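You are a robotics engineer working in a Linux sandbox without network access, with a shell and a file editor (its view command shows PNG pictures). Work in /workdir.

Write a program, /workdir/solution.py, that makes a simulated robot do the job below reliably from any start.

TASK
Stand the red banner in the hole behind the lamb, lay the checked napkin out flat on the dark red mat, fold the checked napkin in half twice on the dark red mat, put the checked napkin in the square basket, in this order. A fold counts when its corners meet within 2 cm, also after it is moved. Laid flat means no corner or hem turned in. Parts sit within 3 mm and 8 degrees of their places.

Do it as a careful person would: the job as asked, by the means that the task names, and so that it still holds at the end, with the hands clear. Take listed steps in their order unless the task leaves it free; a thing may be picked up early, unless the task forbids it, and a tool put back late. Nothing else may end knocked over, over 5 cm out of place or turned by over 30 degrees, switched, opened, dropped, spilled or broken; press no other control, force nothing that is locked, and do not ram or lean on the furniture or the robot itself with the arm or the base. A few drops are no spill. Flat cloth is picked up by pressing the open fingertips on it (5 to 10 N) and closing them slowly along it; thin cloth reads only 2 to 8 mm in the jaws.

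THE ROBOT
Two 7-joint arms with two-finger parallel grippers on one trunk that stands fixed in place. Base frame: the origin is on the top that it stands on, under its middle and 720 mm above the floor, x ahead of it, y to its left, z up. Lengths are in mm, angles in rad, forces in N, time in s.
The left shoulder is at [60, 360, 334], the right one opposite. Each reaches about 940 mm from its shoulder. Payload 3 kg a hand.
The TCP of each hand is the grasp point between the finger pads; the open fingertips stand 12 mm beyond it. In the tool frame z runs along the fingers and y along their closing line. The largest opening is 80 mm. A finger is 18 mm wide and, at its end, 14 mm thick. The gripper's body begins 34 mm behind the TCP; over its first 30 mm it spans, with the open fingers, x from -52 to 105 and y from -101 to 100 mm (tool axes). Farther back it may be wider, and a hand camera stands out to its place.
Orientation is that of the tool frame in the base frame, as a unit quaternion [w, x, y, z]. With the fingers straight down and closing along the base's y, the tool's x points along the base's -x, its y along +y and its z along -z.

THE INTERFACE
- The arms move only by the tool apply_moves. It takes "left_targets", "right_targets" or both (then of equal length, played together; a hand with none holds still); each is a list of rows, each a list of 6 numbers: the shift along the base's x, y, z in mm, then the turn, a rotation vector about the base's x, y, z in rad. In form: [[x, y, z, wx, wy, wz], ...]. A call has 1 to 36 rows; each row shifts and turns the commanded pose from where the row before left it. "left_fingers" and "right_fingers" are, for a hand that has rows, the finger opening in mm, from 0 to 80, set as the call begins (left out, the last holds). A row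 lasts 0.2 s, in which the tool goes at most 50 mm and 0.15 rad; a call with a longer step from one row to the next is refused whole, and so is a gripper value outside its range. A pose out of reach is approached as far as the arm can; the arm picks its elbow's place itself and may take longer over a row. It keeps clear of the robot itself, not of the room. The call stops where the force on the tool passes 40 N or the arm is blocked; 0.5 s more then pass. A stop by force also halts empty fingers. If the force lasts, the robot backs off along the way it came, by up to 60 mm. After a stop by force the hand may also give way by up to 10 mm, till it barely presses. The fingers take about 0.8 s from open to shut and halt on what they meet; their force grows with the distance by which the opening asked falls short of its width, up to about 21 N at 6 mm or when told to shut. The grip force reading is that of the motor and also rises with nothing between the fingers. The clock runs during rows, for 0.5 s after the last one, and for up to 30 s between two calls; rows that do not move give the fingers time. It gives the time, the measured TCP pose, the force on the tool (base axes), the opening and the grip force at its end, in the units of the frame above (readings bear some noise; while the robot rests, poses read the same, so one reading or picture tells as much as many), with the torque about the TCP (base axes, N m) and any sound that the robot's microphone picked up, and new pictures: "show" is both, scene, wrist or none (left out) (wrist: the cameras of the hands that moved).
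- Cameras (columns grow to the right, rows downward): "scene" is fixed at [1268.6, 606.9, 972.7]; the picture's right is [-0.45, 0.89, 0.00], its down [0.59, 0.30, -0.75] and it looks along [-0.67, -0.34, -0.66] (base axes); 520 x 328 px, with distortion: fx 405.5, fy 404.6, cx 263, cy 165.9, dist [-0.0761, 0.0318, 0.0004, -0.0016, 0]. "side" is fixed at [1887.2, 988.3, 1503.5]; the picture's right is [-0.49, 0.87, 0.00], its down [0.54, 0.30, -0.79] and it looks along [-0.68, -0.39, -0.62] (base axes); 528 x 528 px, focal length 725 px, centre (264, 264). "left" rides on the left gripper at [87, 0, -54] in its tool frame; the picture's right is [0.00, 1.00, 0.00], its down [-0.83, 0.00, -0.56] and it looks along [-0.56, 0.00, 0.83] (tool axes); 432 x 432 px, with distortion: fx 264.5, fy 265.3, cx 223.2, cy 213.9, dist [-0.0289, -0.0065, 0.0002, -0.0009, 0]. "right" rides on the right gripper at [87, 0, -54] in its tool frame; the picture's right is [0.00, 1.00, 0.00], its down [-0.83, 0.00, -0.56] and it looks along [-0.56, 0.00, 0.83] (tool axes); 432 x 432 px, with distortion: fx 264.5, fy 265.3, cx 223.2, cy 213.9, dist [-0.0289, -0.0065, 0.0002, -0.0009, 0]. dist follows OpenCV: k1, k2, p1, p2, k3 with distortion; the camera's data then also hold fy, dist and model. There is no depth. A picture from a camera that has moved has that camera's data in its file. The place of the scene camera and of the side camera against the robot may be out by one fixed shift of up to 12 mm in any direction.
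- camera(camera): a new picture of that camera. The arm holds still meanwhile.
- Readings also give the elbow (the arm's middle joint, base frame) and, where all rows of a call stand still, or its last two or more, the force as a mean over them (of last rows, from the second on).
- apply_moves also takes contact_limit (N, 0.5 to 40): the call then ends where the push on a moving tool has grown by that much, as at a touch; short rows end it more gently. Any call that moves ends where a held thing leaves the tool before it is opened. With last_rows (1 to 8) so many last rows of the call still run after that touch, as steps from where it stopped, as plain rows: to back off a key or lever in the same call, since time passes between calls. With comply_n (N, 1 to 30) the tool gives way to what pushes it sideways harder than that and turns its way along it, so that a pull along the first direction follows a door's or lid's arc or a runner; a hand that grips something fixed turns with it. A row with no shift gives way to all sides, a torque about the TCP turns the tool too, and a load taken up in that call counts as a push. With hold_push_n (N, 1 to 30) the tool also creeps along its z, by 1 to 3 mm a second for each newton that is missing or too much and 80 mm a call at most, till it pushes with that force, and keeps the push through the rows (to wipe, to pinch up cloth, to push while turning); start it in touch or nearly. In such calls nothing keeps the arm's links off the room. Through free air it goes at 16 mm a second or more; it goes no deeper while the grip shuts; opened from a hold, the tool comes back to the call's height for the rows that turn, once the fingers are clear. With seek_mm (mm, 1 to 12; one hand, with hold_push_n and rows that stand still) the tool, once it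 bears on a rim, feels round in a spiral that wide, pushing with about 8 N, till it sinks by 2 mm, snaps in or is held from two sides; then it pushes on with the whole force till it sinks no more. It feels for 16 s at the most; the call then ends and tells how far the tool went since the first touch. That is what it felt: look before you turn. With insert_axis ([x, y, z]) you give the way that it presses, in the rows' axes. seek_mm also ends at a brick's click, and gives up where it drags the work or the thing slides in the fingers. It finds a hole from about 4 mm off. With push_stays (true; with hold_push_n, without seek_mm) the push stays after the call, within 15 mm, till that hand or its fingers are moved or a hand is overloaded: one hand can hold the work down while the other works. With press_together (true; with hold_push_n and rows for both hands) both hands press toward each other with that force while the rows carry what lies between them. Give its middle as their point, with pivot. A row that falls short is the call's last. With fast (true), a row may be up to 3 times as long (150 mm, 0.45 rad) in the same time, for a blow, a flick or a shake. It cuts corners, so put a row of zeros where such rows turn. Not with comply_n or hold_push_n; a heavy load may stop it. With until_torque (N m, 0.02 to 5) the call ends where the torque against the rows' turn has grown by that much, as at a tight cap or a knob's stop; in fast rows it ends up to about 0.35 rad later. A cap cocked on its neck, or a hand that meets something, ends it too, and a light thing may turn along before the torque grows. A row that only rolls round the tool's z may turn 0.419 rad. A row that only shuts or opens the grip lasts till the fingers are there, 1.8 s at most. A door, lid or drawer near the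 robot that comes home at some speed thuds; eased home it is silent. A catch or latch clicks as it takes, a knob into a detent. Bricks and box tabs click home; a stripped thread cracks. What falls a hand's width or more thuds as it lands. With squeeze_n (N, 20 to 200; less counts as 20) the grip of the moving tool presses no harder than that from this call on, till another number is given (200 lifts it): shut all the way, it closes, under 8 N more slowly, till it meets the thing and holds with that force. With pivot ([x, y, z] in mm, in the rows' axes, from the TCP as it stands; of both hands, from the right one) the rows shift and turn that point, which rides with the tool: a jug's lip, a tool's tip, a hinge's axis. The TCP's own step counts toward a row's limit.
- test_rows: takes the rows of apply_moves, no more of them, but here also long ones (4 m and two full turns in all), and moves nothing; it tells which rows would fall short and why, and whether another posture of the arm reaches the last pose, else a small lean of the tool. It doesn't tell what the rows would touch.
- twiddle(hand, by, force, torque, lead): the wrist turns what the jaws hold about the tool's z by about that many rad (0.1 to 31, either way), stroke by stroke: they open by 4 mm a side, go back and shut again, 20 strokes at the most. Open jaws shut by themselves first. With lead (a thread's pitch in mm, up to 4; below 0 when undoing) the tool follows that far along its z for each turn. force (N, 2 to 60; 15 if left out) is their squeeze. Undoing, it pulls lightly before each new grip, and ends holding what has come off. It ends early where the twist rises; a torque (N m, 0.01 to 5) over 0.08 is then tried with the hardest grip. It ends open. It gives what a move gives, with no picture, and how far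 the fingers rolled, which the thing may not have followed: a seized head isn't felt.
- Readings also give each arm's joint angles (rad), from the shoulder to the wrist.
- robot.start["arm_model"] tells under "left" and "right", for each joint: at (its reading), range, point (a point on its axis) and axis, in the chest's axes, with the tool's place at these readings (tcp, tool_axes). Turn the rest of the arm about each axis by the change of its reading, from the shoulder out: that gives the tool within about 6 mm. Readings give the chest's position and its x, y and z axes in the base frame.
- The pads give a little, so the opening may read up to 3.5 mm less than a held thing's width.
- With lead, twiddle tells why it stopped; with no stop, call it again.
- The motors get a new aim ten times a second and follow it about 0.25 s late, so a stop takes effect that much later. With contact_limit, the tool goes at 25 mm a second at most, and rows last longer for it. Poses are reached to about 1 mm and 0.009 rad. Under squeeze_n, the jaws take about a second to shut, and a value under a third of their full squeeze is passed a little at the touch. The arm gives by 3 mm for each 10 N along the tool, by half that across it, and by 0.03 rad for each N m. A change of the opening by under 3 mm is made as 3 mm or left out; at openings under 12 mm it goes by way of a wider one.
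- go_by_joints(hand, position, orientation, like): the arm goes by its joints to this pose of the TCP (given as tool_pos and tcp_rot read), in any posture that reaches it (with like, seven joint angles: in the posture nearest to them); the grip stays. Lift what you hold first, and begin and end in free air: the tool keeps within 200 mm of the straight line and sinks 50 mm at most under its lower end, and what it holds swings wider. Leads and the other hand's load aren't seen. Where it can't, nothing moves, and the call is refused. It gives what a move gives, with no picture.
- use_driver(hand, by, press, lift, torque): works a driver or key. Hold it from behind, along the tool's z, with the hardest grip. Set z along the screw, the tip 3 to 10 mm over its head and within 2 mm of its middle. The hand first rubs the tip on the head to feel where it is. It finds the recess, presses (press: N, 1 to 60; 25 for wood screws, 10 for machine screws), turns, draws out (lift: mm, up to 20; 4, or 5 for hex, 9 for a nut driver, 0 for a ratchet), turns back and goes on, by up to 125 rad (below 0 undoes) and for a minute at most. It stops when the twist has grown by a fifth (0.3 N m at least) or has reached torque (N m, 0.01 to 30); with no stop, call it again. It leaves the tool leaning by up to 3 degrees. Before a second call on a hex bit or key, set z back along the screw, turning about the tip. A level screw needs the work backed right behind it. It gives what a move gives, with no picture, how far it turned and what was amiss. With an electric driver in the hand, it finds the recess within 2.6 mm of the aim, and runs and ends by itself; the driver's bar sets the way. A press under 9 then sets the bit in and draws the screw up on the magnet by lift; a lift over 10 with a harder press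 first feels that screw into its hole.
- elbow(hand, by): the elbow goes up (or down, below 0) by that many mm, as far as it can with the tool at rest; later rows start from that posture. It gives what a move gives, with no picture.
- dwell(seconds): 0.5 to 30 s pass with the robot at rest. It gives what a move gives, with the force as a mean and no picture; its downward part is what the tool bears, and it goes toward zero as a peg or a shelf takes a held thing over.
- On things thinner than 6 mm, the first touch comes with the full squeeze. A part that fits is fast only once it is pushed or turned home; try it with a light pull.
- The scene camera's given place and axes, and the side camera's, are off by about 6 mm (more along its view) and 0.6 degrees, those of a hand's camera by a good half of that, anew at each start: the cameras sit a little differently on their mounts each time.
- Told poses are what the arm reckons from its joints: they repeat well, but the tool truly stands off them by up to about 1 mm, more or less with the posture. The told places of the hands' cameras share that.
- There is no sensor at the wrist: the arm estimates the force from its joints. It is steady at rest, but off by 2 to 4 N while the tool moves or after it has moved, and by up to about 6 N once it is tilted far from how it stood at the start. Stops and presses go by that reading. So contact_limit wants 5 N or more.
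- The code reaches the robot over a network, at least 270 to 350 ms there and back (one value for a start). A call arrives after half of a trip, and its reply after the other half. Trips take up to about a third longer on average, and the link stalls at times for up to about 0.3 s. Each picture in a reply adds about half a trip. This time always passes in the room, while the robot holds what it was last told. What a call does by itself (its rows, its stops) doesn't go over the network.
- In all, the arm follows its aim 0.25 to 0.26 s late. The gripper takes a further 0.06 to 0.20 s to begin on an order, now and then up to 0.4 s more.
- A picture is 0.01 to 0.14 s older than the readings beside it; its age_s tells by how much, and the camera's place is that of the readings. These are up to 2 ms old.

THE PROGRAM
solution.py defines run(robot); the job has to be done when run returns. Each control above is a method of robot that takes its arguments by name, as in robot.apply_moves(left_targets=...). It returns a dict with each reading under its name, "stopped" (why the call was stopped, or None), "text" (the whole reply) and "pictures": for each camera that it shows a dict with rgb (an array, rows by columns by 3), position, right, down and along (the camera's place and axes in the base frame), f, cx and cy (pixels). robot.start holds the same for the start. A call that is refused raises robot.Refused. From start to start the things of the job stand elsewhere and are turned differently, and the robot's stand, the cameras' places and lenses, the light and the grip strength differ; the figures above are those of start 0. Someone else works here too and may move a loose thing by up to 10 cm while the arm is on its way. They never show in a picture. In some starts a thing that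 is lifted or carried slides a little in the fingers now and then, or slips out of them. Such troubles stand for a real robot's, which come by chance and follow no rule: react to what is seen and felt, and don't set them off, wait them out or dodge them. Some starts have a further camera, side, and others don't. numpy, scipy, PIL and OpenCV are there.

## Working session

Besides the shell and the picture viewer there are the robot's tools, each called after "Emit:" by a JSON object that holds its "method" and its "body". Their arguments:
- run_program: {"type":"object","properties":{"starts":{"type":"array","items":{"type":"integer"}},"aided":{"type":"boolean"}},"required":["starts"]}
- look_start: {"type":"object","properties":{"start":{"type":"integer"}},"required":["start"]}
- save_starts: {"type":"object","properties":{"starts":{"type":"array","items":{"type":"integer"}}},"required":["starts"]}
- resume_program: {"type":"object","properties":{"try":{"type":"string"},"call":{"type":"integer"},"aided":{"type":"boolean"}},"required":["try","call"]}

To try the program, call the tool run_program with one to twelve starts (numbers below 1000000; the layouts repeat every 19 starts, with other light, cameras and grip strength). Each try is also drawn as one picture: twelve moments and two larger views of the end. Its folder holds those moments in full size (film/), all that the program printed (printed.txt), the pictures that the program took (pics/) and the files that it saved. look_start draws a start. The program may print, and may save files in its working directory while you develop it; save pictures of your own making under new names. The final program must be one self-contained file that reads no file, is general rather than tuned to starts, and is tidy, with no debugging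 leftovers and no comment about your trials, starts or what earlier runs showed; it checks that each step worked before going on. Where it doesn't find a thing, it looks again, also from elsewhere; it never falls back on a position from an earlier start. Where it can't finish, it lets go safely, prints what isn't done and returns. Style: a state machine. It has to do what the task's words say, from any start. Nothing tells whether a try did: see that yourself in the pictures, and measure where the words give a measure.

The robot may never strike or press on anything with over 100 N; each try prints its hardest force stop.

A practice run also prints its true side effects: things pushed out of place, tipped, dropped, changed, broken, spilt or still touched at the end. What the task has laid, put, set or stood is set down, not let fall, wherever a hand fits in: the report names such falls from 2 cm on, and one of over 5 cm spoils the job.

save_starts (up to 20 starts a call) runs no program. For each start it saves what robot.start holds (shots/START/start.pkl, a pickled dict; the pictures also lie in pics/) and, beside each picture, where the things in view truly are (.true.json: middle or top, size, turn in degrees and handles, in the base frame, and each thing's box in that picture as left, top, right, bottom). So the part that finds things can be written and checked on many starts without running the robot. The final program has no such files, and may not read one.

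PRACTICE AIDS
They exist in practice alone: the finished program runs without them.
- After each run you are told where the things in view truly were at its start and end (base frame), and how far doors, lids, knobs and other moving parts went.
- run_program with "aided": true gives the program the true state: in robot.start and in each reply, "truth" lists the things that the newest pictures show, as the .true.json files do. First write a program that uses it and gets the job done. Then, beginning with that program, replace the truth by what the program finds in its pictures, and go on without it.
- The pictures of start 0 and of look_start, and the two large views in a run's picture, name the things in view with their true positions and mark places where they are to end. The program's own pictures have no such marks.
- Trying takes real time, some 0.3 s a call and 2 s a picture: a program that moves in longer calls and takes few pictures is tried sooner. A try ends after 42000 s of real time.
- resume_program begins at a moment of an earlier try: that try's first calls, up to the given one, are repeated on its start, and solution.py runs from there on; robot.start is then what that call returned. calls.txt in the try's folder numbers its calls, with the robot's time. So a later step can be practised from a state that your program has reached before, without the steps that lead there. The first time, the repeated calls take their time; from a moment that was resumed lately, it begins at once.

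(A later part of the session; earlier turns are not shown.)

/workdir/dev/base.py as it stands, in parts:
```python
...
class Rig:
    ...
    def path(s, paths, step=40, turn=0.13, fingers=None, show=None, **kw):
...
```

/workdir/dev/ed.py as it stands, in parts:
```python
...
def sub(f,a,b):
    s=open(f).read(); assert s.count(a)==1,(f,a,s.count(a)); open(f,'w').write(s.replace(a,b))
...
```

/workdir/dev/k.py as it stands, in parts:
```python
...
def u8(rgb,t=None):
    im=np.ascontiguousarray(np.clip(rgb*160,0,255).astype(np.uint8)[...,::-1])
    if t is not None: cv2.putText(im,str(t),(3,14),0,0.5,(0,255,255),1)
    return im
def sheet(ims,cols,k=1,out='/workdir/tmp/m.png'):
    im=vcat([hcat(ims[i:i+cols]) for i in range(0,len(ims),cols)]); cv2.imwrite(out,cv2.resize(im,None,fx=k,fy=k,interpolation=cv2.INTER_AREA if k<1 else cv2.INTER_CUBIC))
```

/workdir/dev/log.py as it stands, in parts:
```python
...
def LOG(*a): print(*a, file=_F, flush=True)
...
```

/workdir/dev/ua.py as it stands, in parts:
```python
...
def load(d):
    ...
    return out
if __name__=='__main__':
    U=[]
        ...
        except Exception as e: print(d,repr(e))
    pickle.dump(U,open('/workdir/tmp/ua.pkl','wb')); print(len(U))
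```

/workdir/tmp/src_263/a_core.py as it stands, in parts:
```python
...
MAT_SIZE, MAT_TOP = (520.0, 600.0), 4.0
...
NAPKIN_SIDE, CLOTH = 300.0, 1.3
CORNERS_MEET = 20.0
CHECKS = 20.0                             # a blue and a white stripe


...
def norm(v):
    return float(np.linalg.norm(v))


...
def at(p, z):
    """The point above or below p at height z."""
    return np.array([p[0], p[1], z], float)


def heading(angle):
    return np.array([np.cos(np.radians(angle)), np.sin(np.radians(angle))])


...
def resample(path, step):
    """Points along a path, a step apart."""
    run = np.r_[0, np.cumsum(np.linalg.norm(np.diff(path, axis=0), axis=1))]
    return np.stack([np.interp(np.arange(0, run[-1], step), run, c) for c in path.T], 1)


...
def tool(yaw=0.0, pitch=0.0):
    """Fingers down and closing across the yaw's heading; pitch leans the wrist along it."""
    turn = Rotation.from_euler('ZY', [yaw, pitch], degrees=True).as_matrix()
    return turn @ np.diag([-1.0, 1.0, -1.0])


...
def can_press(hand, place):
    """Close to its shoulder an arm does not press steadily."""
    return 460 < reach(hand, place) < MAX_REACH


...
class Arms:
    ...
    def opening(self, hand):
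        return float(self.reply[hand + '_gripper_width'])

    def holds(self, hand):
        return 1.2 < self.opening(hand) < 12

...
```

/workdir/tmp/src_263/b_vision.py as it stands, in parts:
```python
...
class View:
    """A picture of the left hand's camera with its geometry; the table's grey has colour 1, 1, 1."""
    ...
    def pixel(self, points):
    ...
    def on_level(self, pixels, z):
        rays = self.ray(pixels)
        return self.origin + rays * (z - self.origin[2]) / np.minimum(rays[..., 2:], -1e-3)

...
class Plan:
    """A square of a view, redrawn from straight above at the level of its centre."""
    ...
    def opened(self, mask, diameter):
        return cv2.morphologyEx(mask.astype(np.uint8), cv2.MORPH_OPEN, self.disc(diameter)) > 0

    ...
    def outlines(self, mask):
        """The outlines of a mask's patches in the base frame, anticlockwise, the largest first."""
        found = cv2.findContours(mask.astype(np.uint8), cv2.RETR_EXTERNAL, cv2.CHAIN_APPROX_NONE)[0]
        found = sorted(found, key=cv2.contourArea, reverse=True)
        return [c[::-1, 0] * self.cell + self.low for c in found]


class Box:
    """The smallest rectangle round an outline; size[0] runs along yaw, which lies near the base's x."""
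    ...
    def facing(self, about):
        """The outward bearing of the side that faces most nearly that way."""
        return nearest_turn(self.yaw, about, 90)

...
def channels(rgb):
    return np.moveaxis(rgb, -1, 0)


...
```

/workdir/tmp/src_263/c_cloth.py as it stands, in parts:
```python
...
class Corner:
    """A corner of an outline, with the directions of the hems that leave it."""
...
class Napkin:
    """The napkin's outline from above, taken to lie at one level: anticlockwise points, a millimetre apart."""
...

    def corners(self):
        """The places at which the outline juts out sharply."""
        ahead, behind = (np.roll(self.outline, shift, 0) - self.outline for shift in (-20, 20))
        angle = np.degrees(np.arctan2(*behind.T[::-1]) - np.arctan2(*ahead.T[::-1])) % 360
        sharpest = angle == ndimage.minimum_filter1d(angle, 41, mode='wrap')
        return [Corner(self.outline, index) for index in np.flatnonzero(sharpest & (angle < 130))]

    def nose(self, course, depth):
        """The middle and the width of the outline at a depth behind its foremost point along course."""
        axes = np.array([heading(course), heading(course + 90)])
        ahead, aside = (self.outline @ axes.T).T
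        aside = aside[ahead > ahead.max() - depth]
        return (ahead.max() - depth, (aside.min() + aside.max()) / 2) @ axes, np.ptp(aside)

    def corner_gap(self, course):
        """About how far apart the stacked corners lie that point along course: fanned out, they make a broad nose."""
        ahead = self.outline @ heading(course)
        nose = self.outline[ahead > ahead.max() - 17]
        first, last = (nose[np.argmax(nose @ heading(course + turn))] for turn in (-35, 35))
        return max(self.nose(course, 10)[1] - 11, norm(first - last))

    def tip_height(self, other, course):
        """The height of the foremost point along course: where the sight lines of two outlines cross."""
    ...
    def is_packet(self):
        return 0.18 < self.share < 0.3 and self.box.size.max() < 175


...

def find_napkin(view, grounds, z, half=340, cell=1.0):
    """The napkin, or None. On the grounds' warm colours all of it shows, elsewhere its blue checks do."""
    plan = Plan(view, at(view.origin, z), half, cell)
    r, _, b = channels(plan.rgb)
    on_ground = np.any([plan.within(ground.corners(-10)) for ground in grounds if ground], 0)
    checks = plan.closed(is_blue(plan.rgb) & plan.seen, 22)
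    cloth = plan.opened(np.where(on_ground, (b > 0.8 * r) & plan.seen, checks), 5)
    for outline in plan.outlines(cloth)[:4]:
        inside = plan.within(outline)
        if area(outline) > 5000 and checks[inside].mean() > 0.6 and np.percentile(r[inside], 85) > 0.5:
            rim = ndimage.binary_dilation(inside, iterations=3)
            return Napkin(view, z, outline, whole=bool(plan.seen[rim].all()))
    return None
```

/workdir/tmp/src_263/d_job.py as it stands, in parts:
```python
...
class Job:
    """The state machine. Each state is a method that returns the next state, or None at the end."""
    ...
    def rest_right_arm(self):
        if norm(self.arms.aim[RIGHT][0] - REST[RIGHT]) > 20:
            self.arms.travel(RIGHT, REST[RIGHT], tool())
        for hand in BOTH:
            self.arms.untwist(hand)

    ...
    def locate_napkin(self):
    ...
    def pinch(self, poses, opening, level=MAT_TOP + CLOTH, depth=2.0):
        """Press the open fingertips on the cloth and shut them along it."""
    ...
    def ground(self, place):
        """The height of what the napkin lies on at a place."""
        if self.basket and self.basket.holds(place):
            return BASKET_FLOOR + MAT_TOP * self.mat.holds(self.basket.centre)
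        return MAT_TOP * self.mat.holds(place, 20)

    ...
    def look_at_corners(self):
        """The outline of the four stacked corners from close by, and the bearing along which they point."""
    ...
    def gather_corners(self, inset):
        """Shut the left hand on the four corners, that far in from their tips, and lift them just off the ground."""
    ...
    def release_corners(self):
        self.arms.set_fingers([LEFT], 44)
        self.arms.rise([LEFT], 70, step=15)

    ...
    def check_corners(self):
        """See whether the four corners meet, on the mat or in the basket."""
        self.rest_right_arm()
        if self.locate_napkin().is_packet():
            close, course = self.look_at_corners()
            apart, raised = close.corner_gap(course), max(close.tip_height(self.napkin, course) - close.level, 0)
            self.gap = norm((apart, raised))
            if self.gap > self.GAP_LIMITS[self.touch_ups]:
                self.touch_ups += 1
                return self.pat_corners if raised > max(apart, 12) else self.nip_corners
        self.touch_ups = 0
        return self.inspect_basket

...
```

```bash
cd /workdir/dev && cat > ub.py <<'E'
from k import *
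def fine(v,z,place,op=1.5,thr=0.8,cell=0.5):
    plan=Plan(v,at(place,z),50,cell); rr,_,b=channels(plan.rgb)
    m=plan.opened((b>thr*rr)&plan.seen,op); o=plan.outlines(m)[0]
    s=ndimage.gaussian_filter1d(o,2,axis=0,mode='wrap'); return plan,resample(np.r_[s,s[:1]],1)
def tipsof(o,course,span=4,ang=115,dep=22):
    ahead,behind=(np.roll(o,s,0)-o for s in (-span,span))
    angle=np.degrees(np.arctan2(*behind.T[::-1])-np.arctan2(*ahead.T[::-1]))%360
    a=o@heading(course)
    sel=(angle==ndimage.minimum_filter1d(angle,2*span+1,mode='wrap'))&(angle<ang)&(a>a.max()-dep)
    sel[np.argmax(a)]=True
    return o[sel]
def spread(P): return max(norm(a-b) for a in P for b in P)
def prep(o):
    v0,v1=(View(o[q],o['white'],o['err']) for q in ('q0','q1')); mat=Box(o['mat']); B=None if o['basket'] is None else Box(o['basket'])
    top=find_napkin(v0,[mat,B],5.3)
    if not top or not top.is_packet(): return None
    course=top.box.facing(45)+135; g=9 if B else 4
    cl=find_napkin(v1,[mat,B],g+2.6,120,0.5)
    if not cl: return None
    plan,f=fine(v1,g+2.6,cl.nose(course,10)[0])
    return dict(o,top=top,cl=cl,course=course,gap=cl.corner_gap(course),raised=cl.tip_height(top,course)-cl.level,B=B,v1=v1,v0=v0,g=g,plan=plan,o=f,matbox=mat)
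def draw(r,text):
    plan=r['plan']; im=cv2.resize(u8(plan.rgb),None,fx=2,fy=2,interpolation=cv2.INTER_CUBIC); px=lambda p:np.round((p[...,:2]-plan.low)*4).astype(np.int32)
    cv2.polylines(im,[px(r['cl'].outline)],1,(0,0,255)); cv2.polylines(im,[px(r['o'])],1,(0,255,0))
    for t in tipsof(r['o'],r['course']): cv2.circle(im,tuple(map(int,px(t))),4,(0,255,255),1)
    if 'C' in r:
        for c in r['v1'].on_level(r['v1'].pixel(r['C']),r['g']+2.6): cv2.circle(im,tuple(map(int,px(c))),2,(255,0,255),-1)
    im=np.ascontiguousarray(im[70:330,110:310].transpose(1,0,2))
    cv2.putText(im,text,(2,12),0,0.4,(255,255,255),1); return im
if __name__=='__main__':
    U=[prep(o) for o in pickle.load(open('/workdir/tmp/ua.pkl','rb'))]; ims=[]
    for r in U:
        if r: ims.append(draw(r,'%d/%d g%.0f r%.0f t%.0f'%(*r['id'][1:],r['gap'],r['raised'],spread(tipsof(r['o'],r['course'])))))
    sheet(ims,7)
E
python3 ub.py
```

```text
(no output)
```

View /workdir/tmp/m.png

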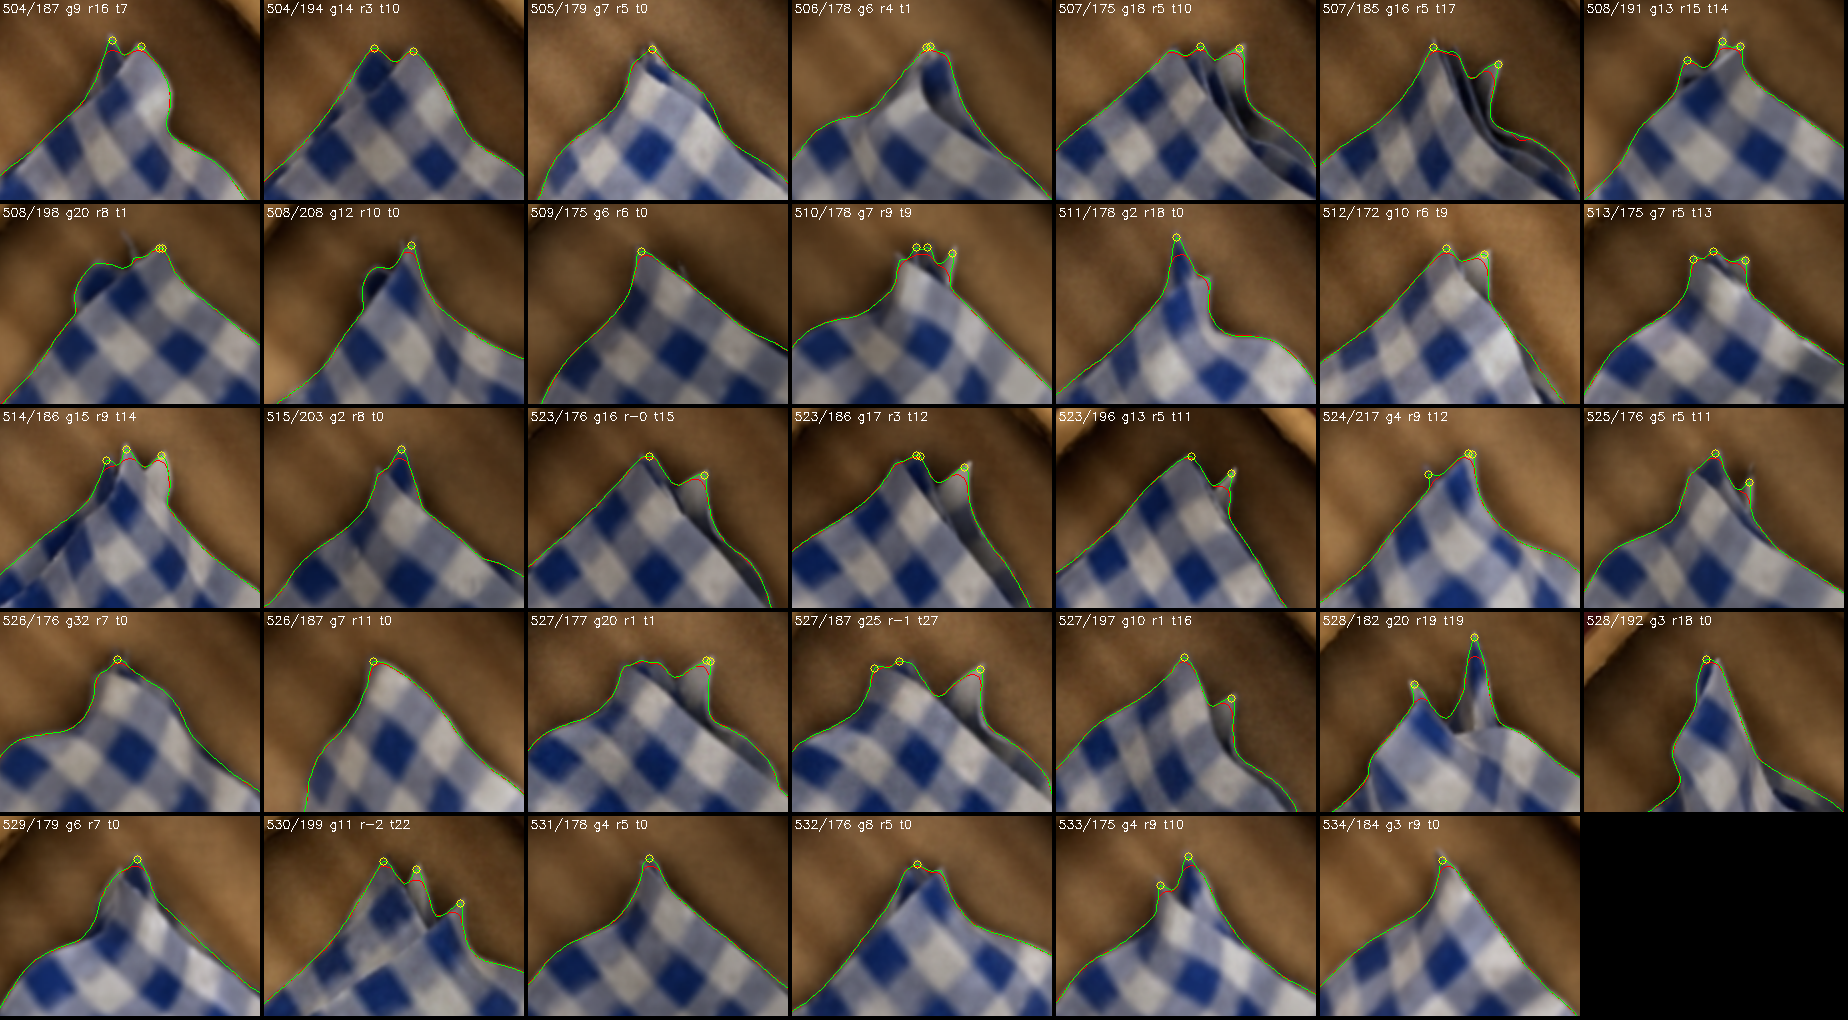

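```bash
cd /workdir/dev && cat > uc.py <<'E'
from ub import *
R=[r for r in map(prep,pickle.load(open('/workdir/tmp/cs.pkl','rb'))) if r]
for r in R:
    C=r['C']; r['Q']=spread(C); r['t']=spread(tipsof(r['o'],r['course'])); r['h']=C[:,2].max()-r['g']-2.6
if __name__=='__main__':
    X=[r for r in R if r['B'] and r['Q']<45]
    e=np.array([r['raised']-r['h'] for r in X]); print('raised-h',e.mean(),e.std(),np.percentile(e,[5,25,50,75,95]))
    X=[r for r in X if r['Q']>18.5 or r['gap']>25]; X.sort(key=lambda r:norm((r['t'],max(r['raised'],0))))
    sheet([draw(r,'%d Q%.0f h%.0f|g%.0f r%.0f t%.0f'%(r['id'][1],r['Q'],r['h'],r['gap'],r['raised'],r['t'])) for r in X[:35]],7)
    import ua
    for d in ('242_start467','242_start471','245_start485','233_start447'):
        o=ua.load(d)[0]; a=[r for r in R if r['id'][:2]==o['id'][:2] and r['B']][0]; print(d,prep(o)['raised'],a['raised'],o['err'][0],a['err'][0],o['err'][1]*1000,a['err'][1]*1000)
E
python3 uc.py
```

```text
raised-h -5.973880367060711 25.226160970405363 [-9.2 -5.4 -3.1 -0.9  3.1]
242_start467 16.03955836978539 13.59998475077967 [-0.9 -1.  -3.7] [ 0.1 -0.4 -3.4] [-8.8  0.1 -1. ] [-6.8 -2.9 -0.8]
242_start471 18.433514397185505 16.0119426911723 [ 2.4 -1.7 -1.7] [ 3.4 -1.5 -1.1] [-3.1  3.2 -0.3] [-2.5 -0.2 -0.3]
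245_start485 16.48449118148828 15.867583034869428 [ 3.7 -2.6  1.8] [ 4.5 -1.9  2.2] [0.6 1.  0.1] [ 2.6 -1.7  0.2]
233_start447 4.213156233192411 2.7051773784014728 [-0.9  2.5  1.5] [0.2 3.2 1.9] [-6.6  3.  -0.7] [-4.3 -0.3 -0.5]
```

View /workdir/tmp/m.png

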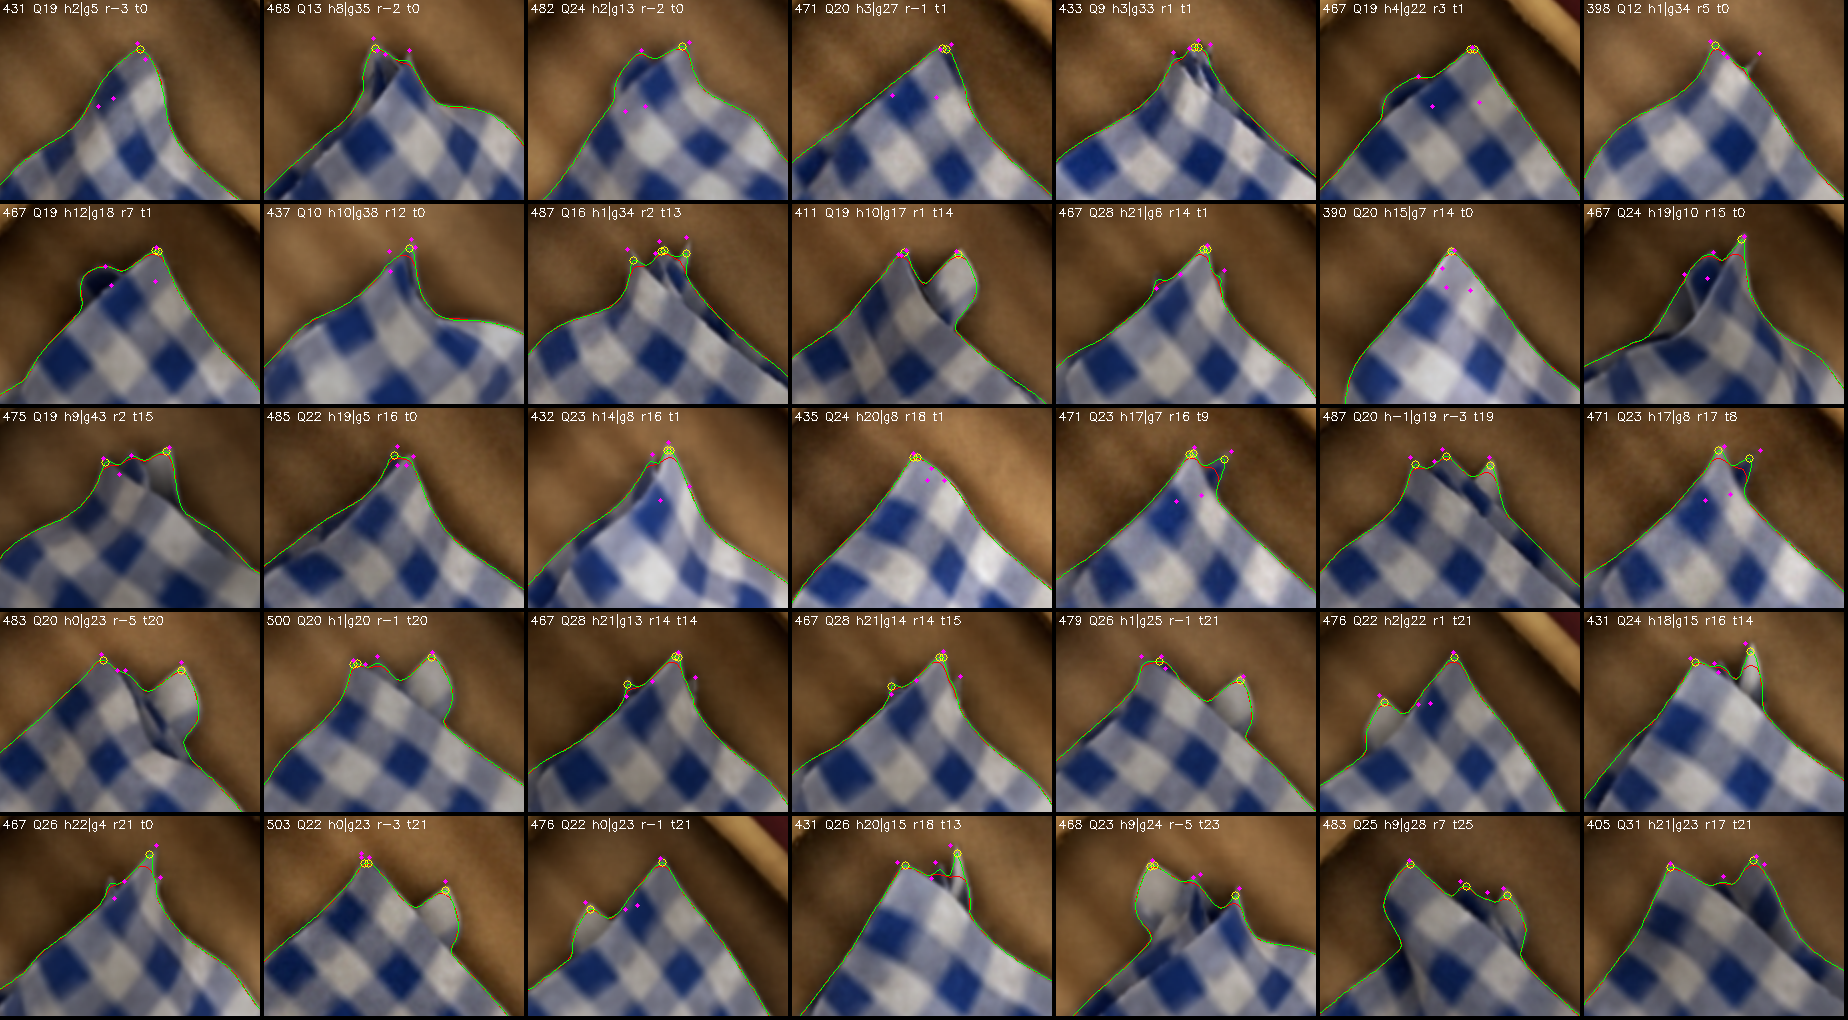

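```bash
cd /workdir/dev && cat > ud.py <<'E'
from uc import *
def auc(x,y): return np.mean(x[y][:,None]>x[~y][None])
class N: pass
for r in R:
    a,b=N(),N(); a.view,a.level,a.outline=r['v1'],r['cl'].level,r['o']
    b.view,b.level=r['v0'],r['cl'].level; b.outline=fine(r['v0'],b.level,r['cl'].nose(r['course'],10)[0])[1]
    r['r2']=Napkin.tip_height(a,b,r['course'])-a.level; r['w']=Napkin.nose(a,r['course'],10)[1]; r['wc']=r['cl'].nose(r['course'],10)[1]
for nm,X in (('basket',[r for r in R if r['B'] and r['Q']<45 and r['id'][0]>181]),('mat',[r for r in R if not r['B'] and r['Q']<45])):
    g=lambda k:np.array([r[k] for r in X]); Q=g('Q')
    for k in ('raised','r2'):
        e=g(k)-g('h'); print(nm,k,np.percentile(e,[5,25,50,75,95]),'high ones',np.percentile(e[g('h')>13],[5,25,50,75,95]))
    F={}; ra=np.clip(g('raised'),0,40); r2=np.clip(g('r2'),0,40)
    F['cur']=np.hypot(g('gap'),ra)
    for ang in (115,130):
      t=np.array([spread(tipsof(r['o'],r['course'],4,ang,18)) for r in X])
      for wn,w in (('wc',g('wc')-11),('w',g('w')-10)):
        ap=np.maximum(t+1,w)
        for k,x in (('ra',ra),('ra*1.2',ra*1.2),('r2',r2),('r2*1.1',r2*1.1)): F['%d %s %s'%(ang,wn,k)]=np.hypot(ap,x)
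    for k,x in F.items():
        bad=np.sort(x[Q>19.5]); print('  %-16s auc %.3f corr %.2f bias %.1f sd %.1f'%(k,auc(x,Q>19.5),np.corrcoef(x,Q)[0,1],(x-Q).mean(),(x-Q).std()),'lowest bad',bad[:7].round(),'good(<17)>15 %.2f'%np.mean(x[Q<=17]>=15))
E
python3 ud.py
```

```text
basket raised [-8.8 -5.1 -3.  -0.9  3.1] high ones [-7.2 -4.5 -2.8 -1.1  0.1]
basket r2 [-8.4 -5.  -2.9 -1.2  1.6] high ones [-8.2 -5.  -2.5 -0.7  0.3]
  cur              auc 0.911 corr 0.57 bias -1.5 sd 6.6 lowest bad [13. 16. 16. 17. 18. 18. 18.] good(<17)>15 0.18
  115 wc ra        auc 0.944 corr 0.79 bias -2.8 sd 3.9 lowest bad [10. 11. 16. 16. 17. 17. 17.] good(<17)>15 0.13
  115 wc ra*1.2    auc 0.951 corr 0.80 bias -2.1 sd 4.1 lowest bad [10. 11. 18. 19. 20. 20. 20.] good(<17)>15 0.16
  115 wc r2        auc 0.937 corr 0.79 bias -3.0 sd 3.9 lowest bad [10. 11. 12. 16. 16. 17. 17.] good(<17)>15 0.11
  115 wc r2*1.1    auc 0.942 corr 0.80 bias -2.6 sd 3.9 lowest bad [10. 11. 13. 17. 17. 19. 19.] good(<17)>15 0.13
  115 w ra         auc 0.944 corr 0.80 bias -2.8 sd 3.8 lowest bad [11. 12. 16. 16. 16. 17. 17.] good(<17)>15 0.13
  115 w ra*1.2     auc 0.955 corr 0.81 bias -2.1 sd 4.0 lowest bad [11. 12. 18. 19. 19. 20. 20.] good(<17)>15 0.16
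  115 w r2         auc 0.936 corr 0.80 bias -3.0 sd 3.8 lowest bad [11. 11. 12. 16. 16. 17. 17.] good(<17)>15 0.11
  115 w r2*1.1     auc 0.943 corr 0.81 bias -2.7 sd 3.9 lowest bad [11. 12. 12. 17. 17. 19. 19.] good(<17)>15 0.13
  130 wc ra        auc 0.944 corr 0.81 bias -2.2 sd 3.7 lowest bad [10. 12. 16. 17. 17. 18. 19.] good(<17)>15 0.19
  130 wc ra*1.2    auc 0.950 corr 0.81 bias -1.4 sd 3.9 lowest bad [10. 12. 19. 20. 20. 20. 21.] good(<17)>15 0.20
  130 wc r2        auc 0.939 corr 0.82 bias -2.3 sd 3.6 lowest bad [10. 12. 14. 16. 17. 17. 19.] good(<17)>15 0.17
  130 wc r2*1.1    auc 0.945 corr 0.82 bias -2.0 sd 3.6 lowest bad [10. 12. 15. 17. 19. 19. 20.] good(<17)>15 0.18
  130 w ra         auc 0.944 corr 0.81 bias -2.2 sd 3.7 lowest bad [11. 12. 16. 17. 17. 18. 19.] good(<17)>15 0.19
  130 w ra*1.2     auc 0.953 corr 0.82 bias -1.5 sd 3.8 lowest bad [11. 12. 19. 20. 20. 20. 21.] good(<17)>15 0.20
  130 w r2         auc 0.940 corr 0.82 bias -2.4 sd 3.6 lowest bad [11. 12. 14. 16. 17. 17. 19.] good(<17)>15 0.17
  130 w r2*1.1     auc 0.947 corr 0.83 bias -2.0 sd 3.6 lowest bad [11. 12. 15. 17. 19. 19. 20.] good(<17)>15 0.18
mat raised [-35.1  -6.8  -4.   -2.4   0.2] high ones [-144.4  -16.5   -8.8   -7.1   -3.1]
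mat r2 [-33.7  -6.1  -3.5  -1.7   0.3] high ones [-120.2  -16.8   -8.2   -5.9   -3.3]
  cur              auc 0.795 corr 0.37 bias -0.6 sd 9.9 lowest bad [ 5.  7.  8. 12. 16. 16. 17.] good(<17)>15 0.11
  115 wc ra        auc 0.811 corr 0.30 bias -1.1 sd 11.5 lowest bad [ 5.  7.  8. 12. 14. 16. 16.] good(<17)>15 0.11
  115 wc ra*1.2    auc 0.817 corr 0.30 bias -0.8 sd 11.5 lowest bad [ 5.  7.  8. 13. 14. 16. 18.] good(<17)>15 0.13
  115 wc r2        auc 0.815 corr 0.30 bias -1.0 sd 11.5 lowest bad [ 6.  7.  8. 12. 14. 16. 16.] good(<17)>15 0.12
  115 wc r2*1.1    auc 0.818 corr 0.30 bias -0.9 sd 11.4 lowest bad [ 7.  7.  8. 12. 14. 16. 17.] good(<17)>15 0.12
  115 w ra         auc 0.800 corr 0.29 bias -1.5 sd 11.6 lowest bad [ 6.  6.  7. 11. 12. 15. 16.] good(<17)>15 0.10
  115 w ra*1.2     auc 0.806 corr 0.29 bias -1.2 sd 11.5 lowest bad [ 6.  6.  7. 11. 13. 16. 17.] good(<17)>15 0.12
  115 w r2         auc 0.801 corr 0.28 bias -1.5 sd 11.6 lowest bad [ 6.  7.  7. 11. 12. 15. 16.] good(<17)>15 0.09
  115 w r2*1.1     auc 0.806 corr 0.29 bias -1.3 sd 11.5 lowest bad [ 6.  7.  7. 11. 13. 15. 17.] good(<17)>15 0.11
  130 wc ra        auc 0.803 corr 0.29 bias -0.8 sd 11.5 lowest bad [ 5.  7.  8. 12. 14. 16. 16.] good(<17)>15 0.12
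  130 wc ra*1.2    auc 0.809 corr 0.30 bias -0.6 sd 11.4 lowest bad [ 5.  7.  8. 13. 14. 16. 18.] good(<17)>15 0.14
  130 wc r2        auc 0.806 corr 0.29 bias -0.7 sd 11.4 lowest bad [ 6.  7.  8. 12. 14. 16. 16.] good(<17)>15 0.13
  130 wc r2*1.1    auc 0.809 corr 0.29 bias -0.6 sd 11.4 lowest bad [ 7.  7.  8. 12. 14. 16. 17.] good(<17)>15 0.13
  130 w ra         auc 0.792 corr 0.28 bias -1.3 sd 11.5 lowest bad [ 6.  6.  7. 11. 12. 15. 16.] good(<17)>15 0.11
  130 w ra*1.2     auc 0.799 corr 0.28 bias -0.9 sd 11.5 lowest bad [ 6.  6.  7. 11. 13. 16. 17.] good(<17)>15 0.12
  130 w r2         auc 0.792 corr 0.28 bias -1.2 sd 11.5 lowest bad [ 6.  7.  7. 11. 12. 15. 16.] good(<17)>15 0.10
  130 w r2*1.1     auc 0.796 corr 0.28 bias -1.0 sd 11.5 lowest bad [ 6.  7.  7. 11. 13. 15. 17.] good(<17)>15 0.12
```

```bash
cd /workdir/dev && cat ed.py && cat > e64.py <<'E'
from ed import *
sub(C,'''    def corners(self):
        """The places at which the outline juts out sharply."""
        ahead, behind = (np.roll(self.outline, shift, 0) - self.outline for shift in (-20, 20))
        angle = np.degrees(np.arctan2(*behind.T[::-1]) - np.arctan2(*ahead.T[::-1])) % 360
        sharpest = angle == ndimage.minimum_filter1d(angle, 41, mode='wrap')
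        return [Corner(self.outline, index) for index in np.flatnonzero(sharpest & (angle < 130))]
''','''    def juts(self, span, widest):
        """The indices at which the outline, taken that far to either side, juts out at less than an angle."""
        ahead, behind = (np.roll(self.outline, shift, 0) - self.outline for shift in (-span, span))
        angle = np.degrees(np.arctan2(*behind.T[::-1]) - np.arctan2(*ahead.T[::-1])) % 360
        sharpest = angle == ndimage.minimum_filter1d(angle, 2 * span + 1, mode='wrap')
        return np.flatnonzero(sharpest & (angle < widest))

    def corners(self):
        return [Corner(self.outline, index) for index in self.juts(20, 130)]
''')
sub(C,'''        """About how far apart the stacked corners lie that point along course: fanned out, they make a broad nose."""
        ahead = self.outline @ heading(course)
        nose = self.outline[ahead > ahead.max() - 17]
        first, last = (nose[np.argmax(nose @ heading(course + turn))] for turn in (-35, 35))
        return max(self.nose(course, 10)[1] - 11, norm(first - last))
''','''        """About how far apart the stacked corners lie that point along course: single tips or a broad nose."""
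        ahead = self.outline @ heading(course)
        tips = self.outline[[i for i in (*self.juts(4, 115), ahead.argmax()) if ahead[i] > ahead.max() - 18]]
        return max(self.nose(course, 10)[1] - 10, *(norm(a - b) + 1 for a in tips for b in tips))
''')
sub(C,'def find_napkin(view, grounds, z, half=340, cell=1.0):','def find_napkin(view, grounds, z, half=340, cell=1.0, thinnest=5.0):')
sub(C,"plan.seen, checks), 5)","plan.seen, checks), thinnest)")
sub(D,'''            apart, raised = close.corner_gap(course), max(close.tip_height(self.napkin, course) - close.level, 0)
''','''            fine = find_napkin(close.view, [self.mat, self.basket], close.level, 120, 0.5, thinnest=1.5)
            apart = (fine or close).corner_gap(course)
            raised = max(close.tip_height(self.napkin, course) - close.level, 0) / TIP_SEEN
''')
sub(D,"raised > max(apart, 12) else","raised > max(apart, 14) else")
sub(A,'''CORNERS_MEET = 20.0
''','''CORNERS_MEET = 20.0
TIP_SEEN = 0.83                           # the share of a raised corner that is broad enough to show
''')
E
PYTHONPATH=. python3 e64.py && cat > ue.py <<'E'
from ub import *
R=[r for r in map(prep,pickle.load(open('/workdir/tmp/cs.pkl','rb'))+pickle.load(open('/workdir/tmp/ua.pkl','rb'))) if r]
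for r in R:
    f=find_napkin(r['v1'],[r['matbox'],r['B']],r['cl'].level,120,0.5,1.5); g=f.corner_gap(r['course'])
    class N: outline=r['o']
    ref=max(spread(tipsof(r['o'],r['course'],4,115,18))+1,Napkin.nose(N,r['course'],10)[1]-10)
    d=((f.outline@heading(r['course'])).max()-(r['cl'].outline@heading(r['course'])).max())
    if abs(g-ref)>3 or d>7: print(r['id'],bool(r['B']),'%.0f %.0f d%.0f'%(g,ref,d),'C' in r and round(spread(r['C'])))
print(len(R))
E
python3 ue.py; grep -h -A9 "== nip_corners" ../runs/245_start47[6-9]/log.txt | tail -42 | cut -c1-150
```

```text
A,B,C,D=('/workdir/src/'+n for n in ('a_core.py','b_vision.py','c_cloth.py','d_job.py'))
def sub(f,a,b):
    s=open(f).read(); assert s.count(a)==1,(f,a,s.count(a)); open(f,'w').write(s.replace(a,b))
def span(f,a,z,b):
    s=open(f).read(); i=s.index(a); j=s.index(z,i+1); open(f,'w').write(s[:i]+b+s[j:])
(181, 386, 90) False 50 70 d3 17
(181, 386, 132) True 50 70 d3 25
(181, 387, 91) False 47 68 d2 16
(181, 387, 102) False 49 68 d3 15
(181, 387, 142) True 45 68 d5 179
(181, 388, 86) False 49 69 d3 19
(181, 389, 98) False 52 71 d4 20
(181, 389, 135) True 53 72 d4 25
(222, 428, 90) False 9 6 d1 9
(223, 434, 127) True 6 12 d1 13
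(233, 458, 144) True 9 14 d3 13
(242, 471, 100) False 6 10 d1 18
(245, 487, 164) True 16 12 d1 14
(245, 503, 107) False 9 13 d1 11
(253, 513, 175) True 9 14 d1 False
322
  #92 t295 l [417.2, -108.6, 69.9] F[0, -1, 0] w80.0 j0.4 
  #93 t297 l [360.0, -121.7, 49.3] F[0, 0, -1] w63.0 j0.3 
  #94 t300 l [359.0, -122.5, 17.1] F[-1, 0, 0] w63.0 j0.2 
  #95 t306 l [359.0, -122.4, 17.1] F[-1, 0, 0] w2.0 j0.2 
  #96 t308 l [359.0, -122.5, 21.9] F[-1, 1, 1] w2.0 j0.2 
  #97 t309 l [359.0, -122.3, 21.7] F[-1, 1, 0] w43.5 j0.2 
  #98 t310 l [358.4, -122.3, 69.4] F[-1, 0, 0] w43.5 j0.3 
== check_corners after call 98
  #99 t313 l [521.5, -130.1, 211.0] F[-1, 1, -1] w79.5 j0.3 
--
== nip_corners after call 91
  #92 t294 l [414.4, -119.6, 69.3] F[-1, 3, 0] w79.5 j0.3 
  #93 t297 l [360.0, -129.2, 48.7] F[-1, 0, -1] w58.5 j0.2 
  #94 t300 l [359.0, -129.4, 18.0] F[-1, 0, 0] w58.5 j0.2 
  #95 t303 l [359.1, -129.4, 18.1] F[0, 0, 0] w2.2 j0.2 
  #96 t304 l [359.2, -129.3, 21.7] F[0, 0, 0] w2.2 j0.2 
  #97 t306 l [359.2, -129.4, 21.5] F[1, 0, 0] w44.5 j0.2 
  #98 t308 l [359.7, -129.3, 70.5] F[0, 0, 0] w44.5 j0.3 
== check_corners after call 98
  #99 t310 l [521.6, -131.1, 211.6] F[-1, 1, -1] w79.9 j0.3 
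--
== nip_corners after call 91
  #92 t292 l [415.6, -116.1, 69.4] F[0, -1, 0] w79.9 j0.4 
  #93 t294 l [358.9, -127.1, 48.9] F[1, 0, 0] w57.0 j0.2 
  #94 t297 l [359.6, -127.8, 16.8] F[1, 0, 1] w57.0 j0.2 
  #95 t301 l [359.6, -127.8, 17.0] F[1, -1, 2] w2.0 j0.2 
  #96 t302 l [359.5, -127.6, 20.9] F[1, 0, 0] w2.0 j0.2 
  #97 t304 l [359.5, -127.6, 21.0] F[1, 0, 0] w44.5 j0.2 
  #98 t305 l [359.3, -127.3, 70.1] F[-1, 0, -2] w44.5 j0.3 
== check_corners after call 98
  #99 t308 l [522.9, -130.0, 211.1] F[-1, 0, -1] w79.9 j0.3 
--
== nip_corners after call 92
  #93 t290 l [418.5, -111.1, 68.7] F[0, 0, -1] w80.1 j0.3 
  #94 t292 l [361.2, -124.7, 49.0] F[1, -1, 1] w65.1 j0.2 
  #95 t294 l [360.8, -124.9, 17.0] F[0, -1, 2] w65.1 j0.2 
  #96 t298 l [360.4, -124.6, 17.0] F[-1, -1, 1] w2.4 j0.2 
  #97 t299 l [360.2, -124.5, 20.6] F[-1, 0, 0] w2.4 j0.2 
  #98 t300 l [360.2, -124.6, 20.5] F[-1, 0, 0] w44.1 j0.2 
  #99 t302 l [360.6, -124.5, 69.1] F[-1, -1, -1] w44.1 j0.2 
== check_corners after call 99
  #100 t304 l [520.8, -129.6, 210.9] F[0, -1, 1] w80.1 j0.2 
```

```bash
cd /workdir && sed -i 's/self.juts(4, 115)/self.juts(4, 120)/' src/c_cloth.py && cat > dev/x97.py <<'E'

VAR = [(5, 0.8), (10, 0.2), (5, -0.4), (10, 0.8), (5, 0.2), (10, -0.4)]
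X = {'n': 0, 'clear': None}
def _cc(self):
    self.rest_right_arm()
    if self.locate_napkin().is_packet():
        close, course = self.look_at_corners()
        fine = find_napkin(close.view, [self.mat, self.basket], close.level, 120, 0.5, thinnest=1.5)
        apart = (fine or close).corner_gap(course)
        raised = max(close.tip_height(self.napkin, course) - close.level, 0) / TIP_SEEN
        self.gap = norm((apart, raised))
        if self.basket and self.basket.holds(self.napkin.box.centre):
            if X['n'] == 6: return None
            return self.nip_corners if self.history[-2] == 'pat_corners' or apart > 15 else self.pat_corners
        if self.gap > self.GAP_LIMITS[self.touch_ups]:
            self.touch_ups += 1
            return self.pat_corners if raised > max(apart, 14) else self.nip_corners
    self.touch_ups = 0
    return self.inspect_basket
_nc0 = Job.nip_corners
def _nc(self):
    if not (self.basket and self.basket.holds(self.napkin.box.centre)): return _nc0(self)
    inset, X['clear'] = VAR[(int(self.mat.centre[0] * 10) + X['n']) % 6]; X['n'] += 1
    LOG('VAR', inset, X['clear'], NCALL[0])
    try: self.gather_corners(inset); self.release_corners()
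    finally: X['clear'] = None
    return self.check_corners
def _g(self, hand, place, inward, pitch, opening):
    level = self.ground(place)
    clearance = 0.8 if level > MAT_TOP else 0.3 if can_press(hand, place) else 0.5
    if X['clear'] is not None: clearance = X['clear']
    for attempt in range(3):
        pose = place + 5 * attempt * heading(inward), tool(inward, pitch)
        self.pinch({hand: pose}, min(opening + 8 * attempt, 80), level, 0.4 * attempt - clearance)
        if self.arms.opening(hand) > 1.45: break
Job.check_corners = _cc; Job.nip_corners = _nc; Job.gather = _g
E
./mk.sh "{}" dev/x97.py && cd /tmp && python3 -c "import sys; sys.path.insert(0,'/workdir'); import solution; print('ok')"
```

```text
ok
```

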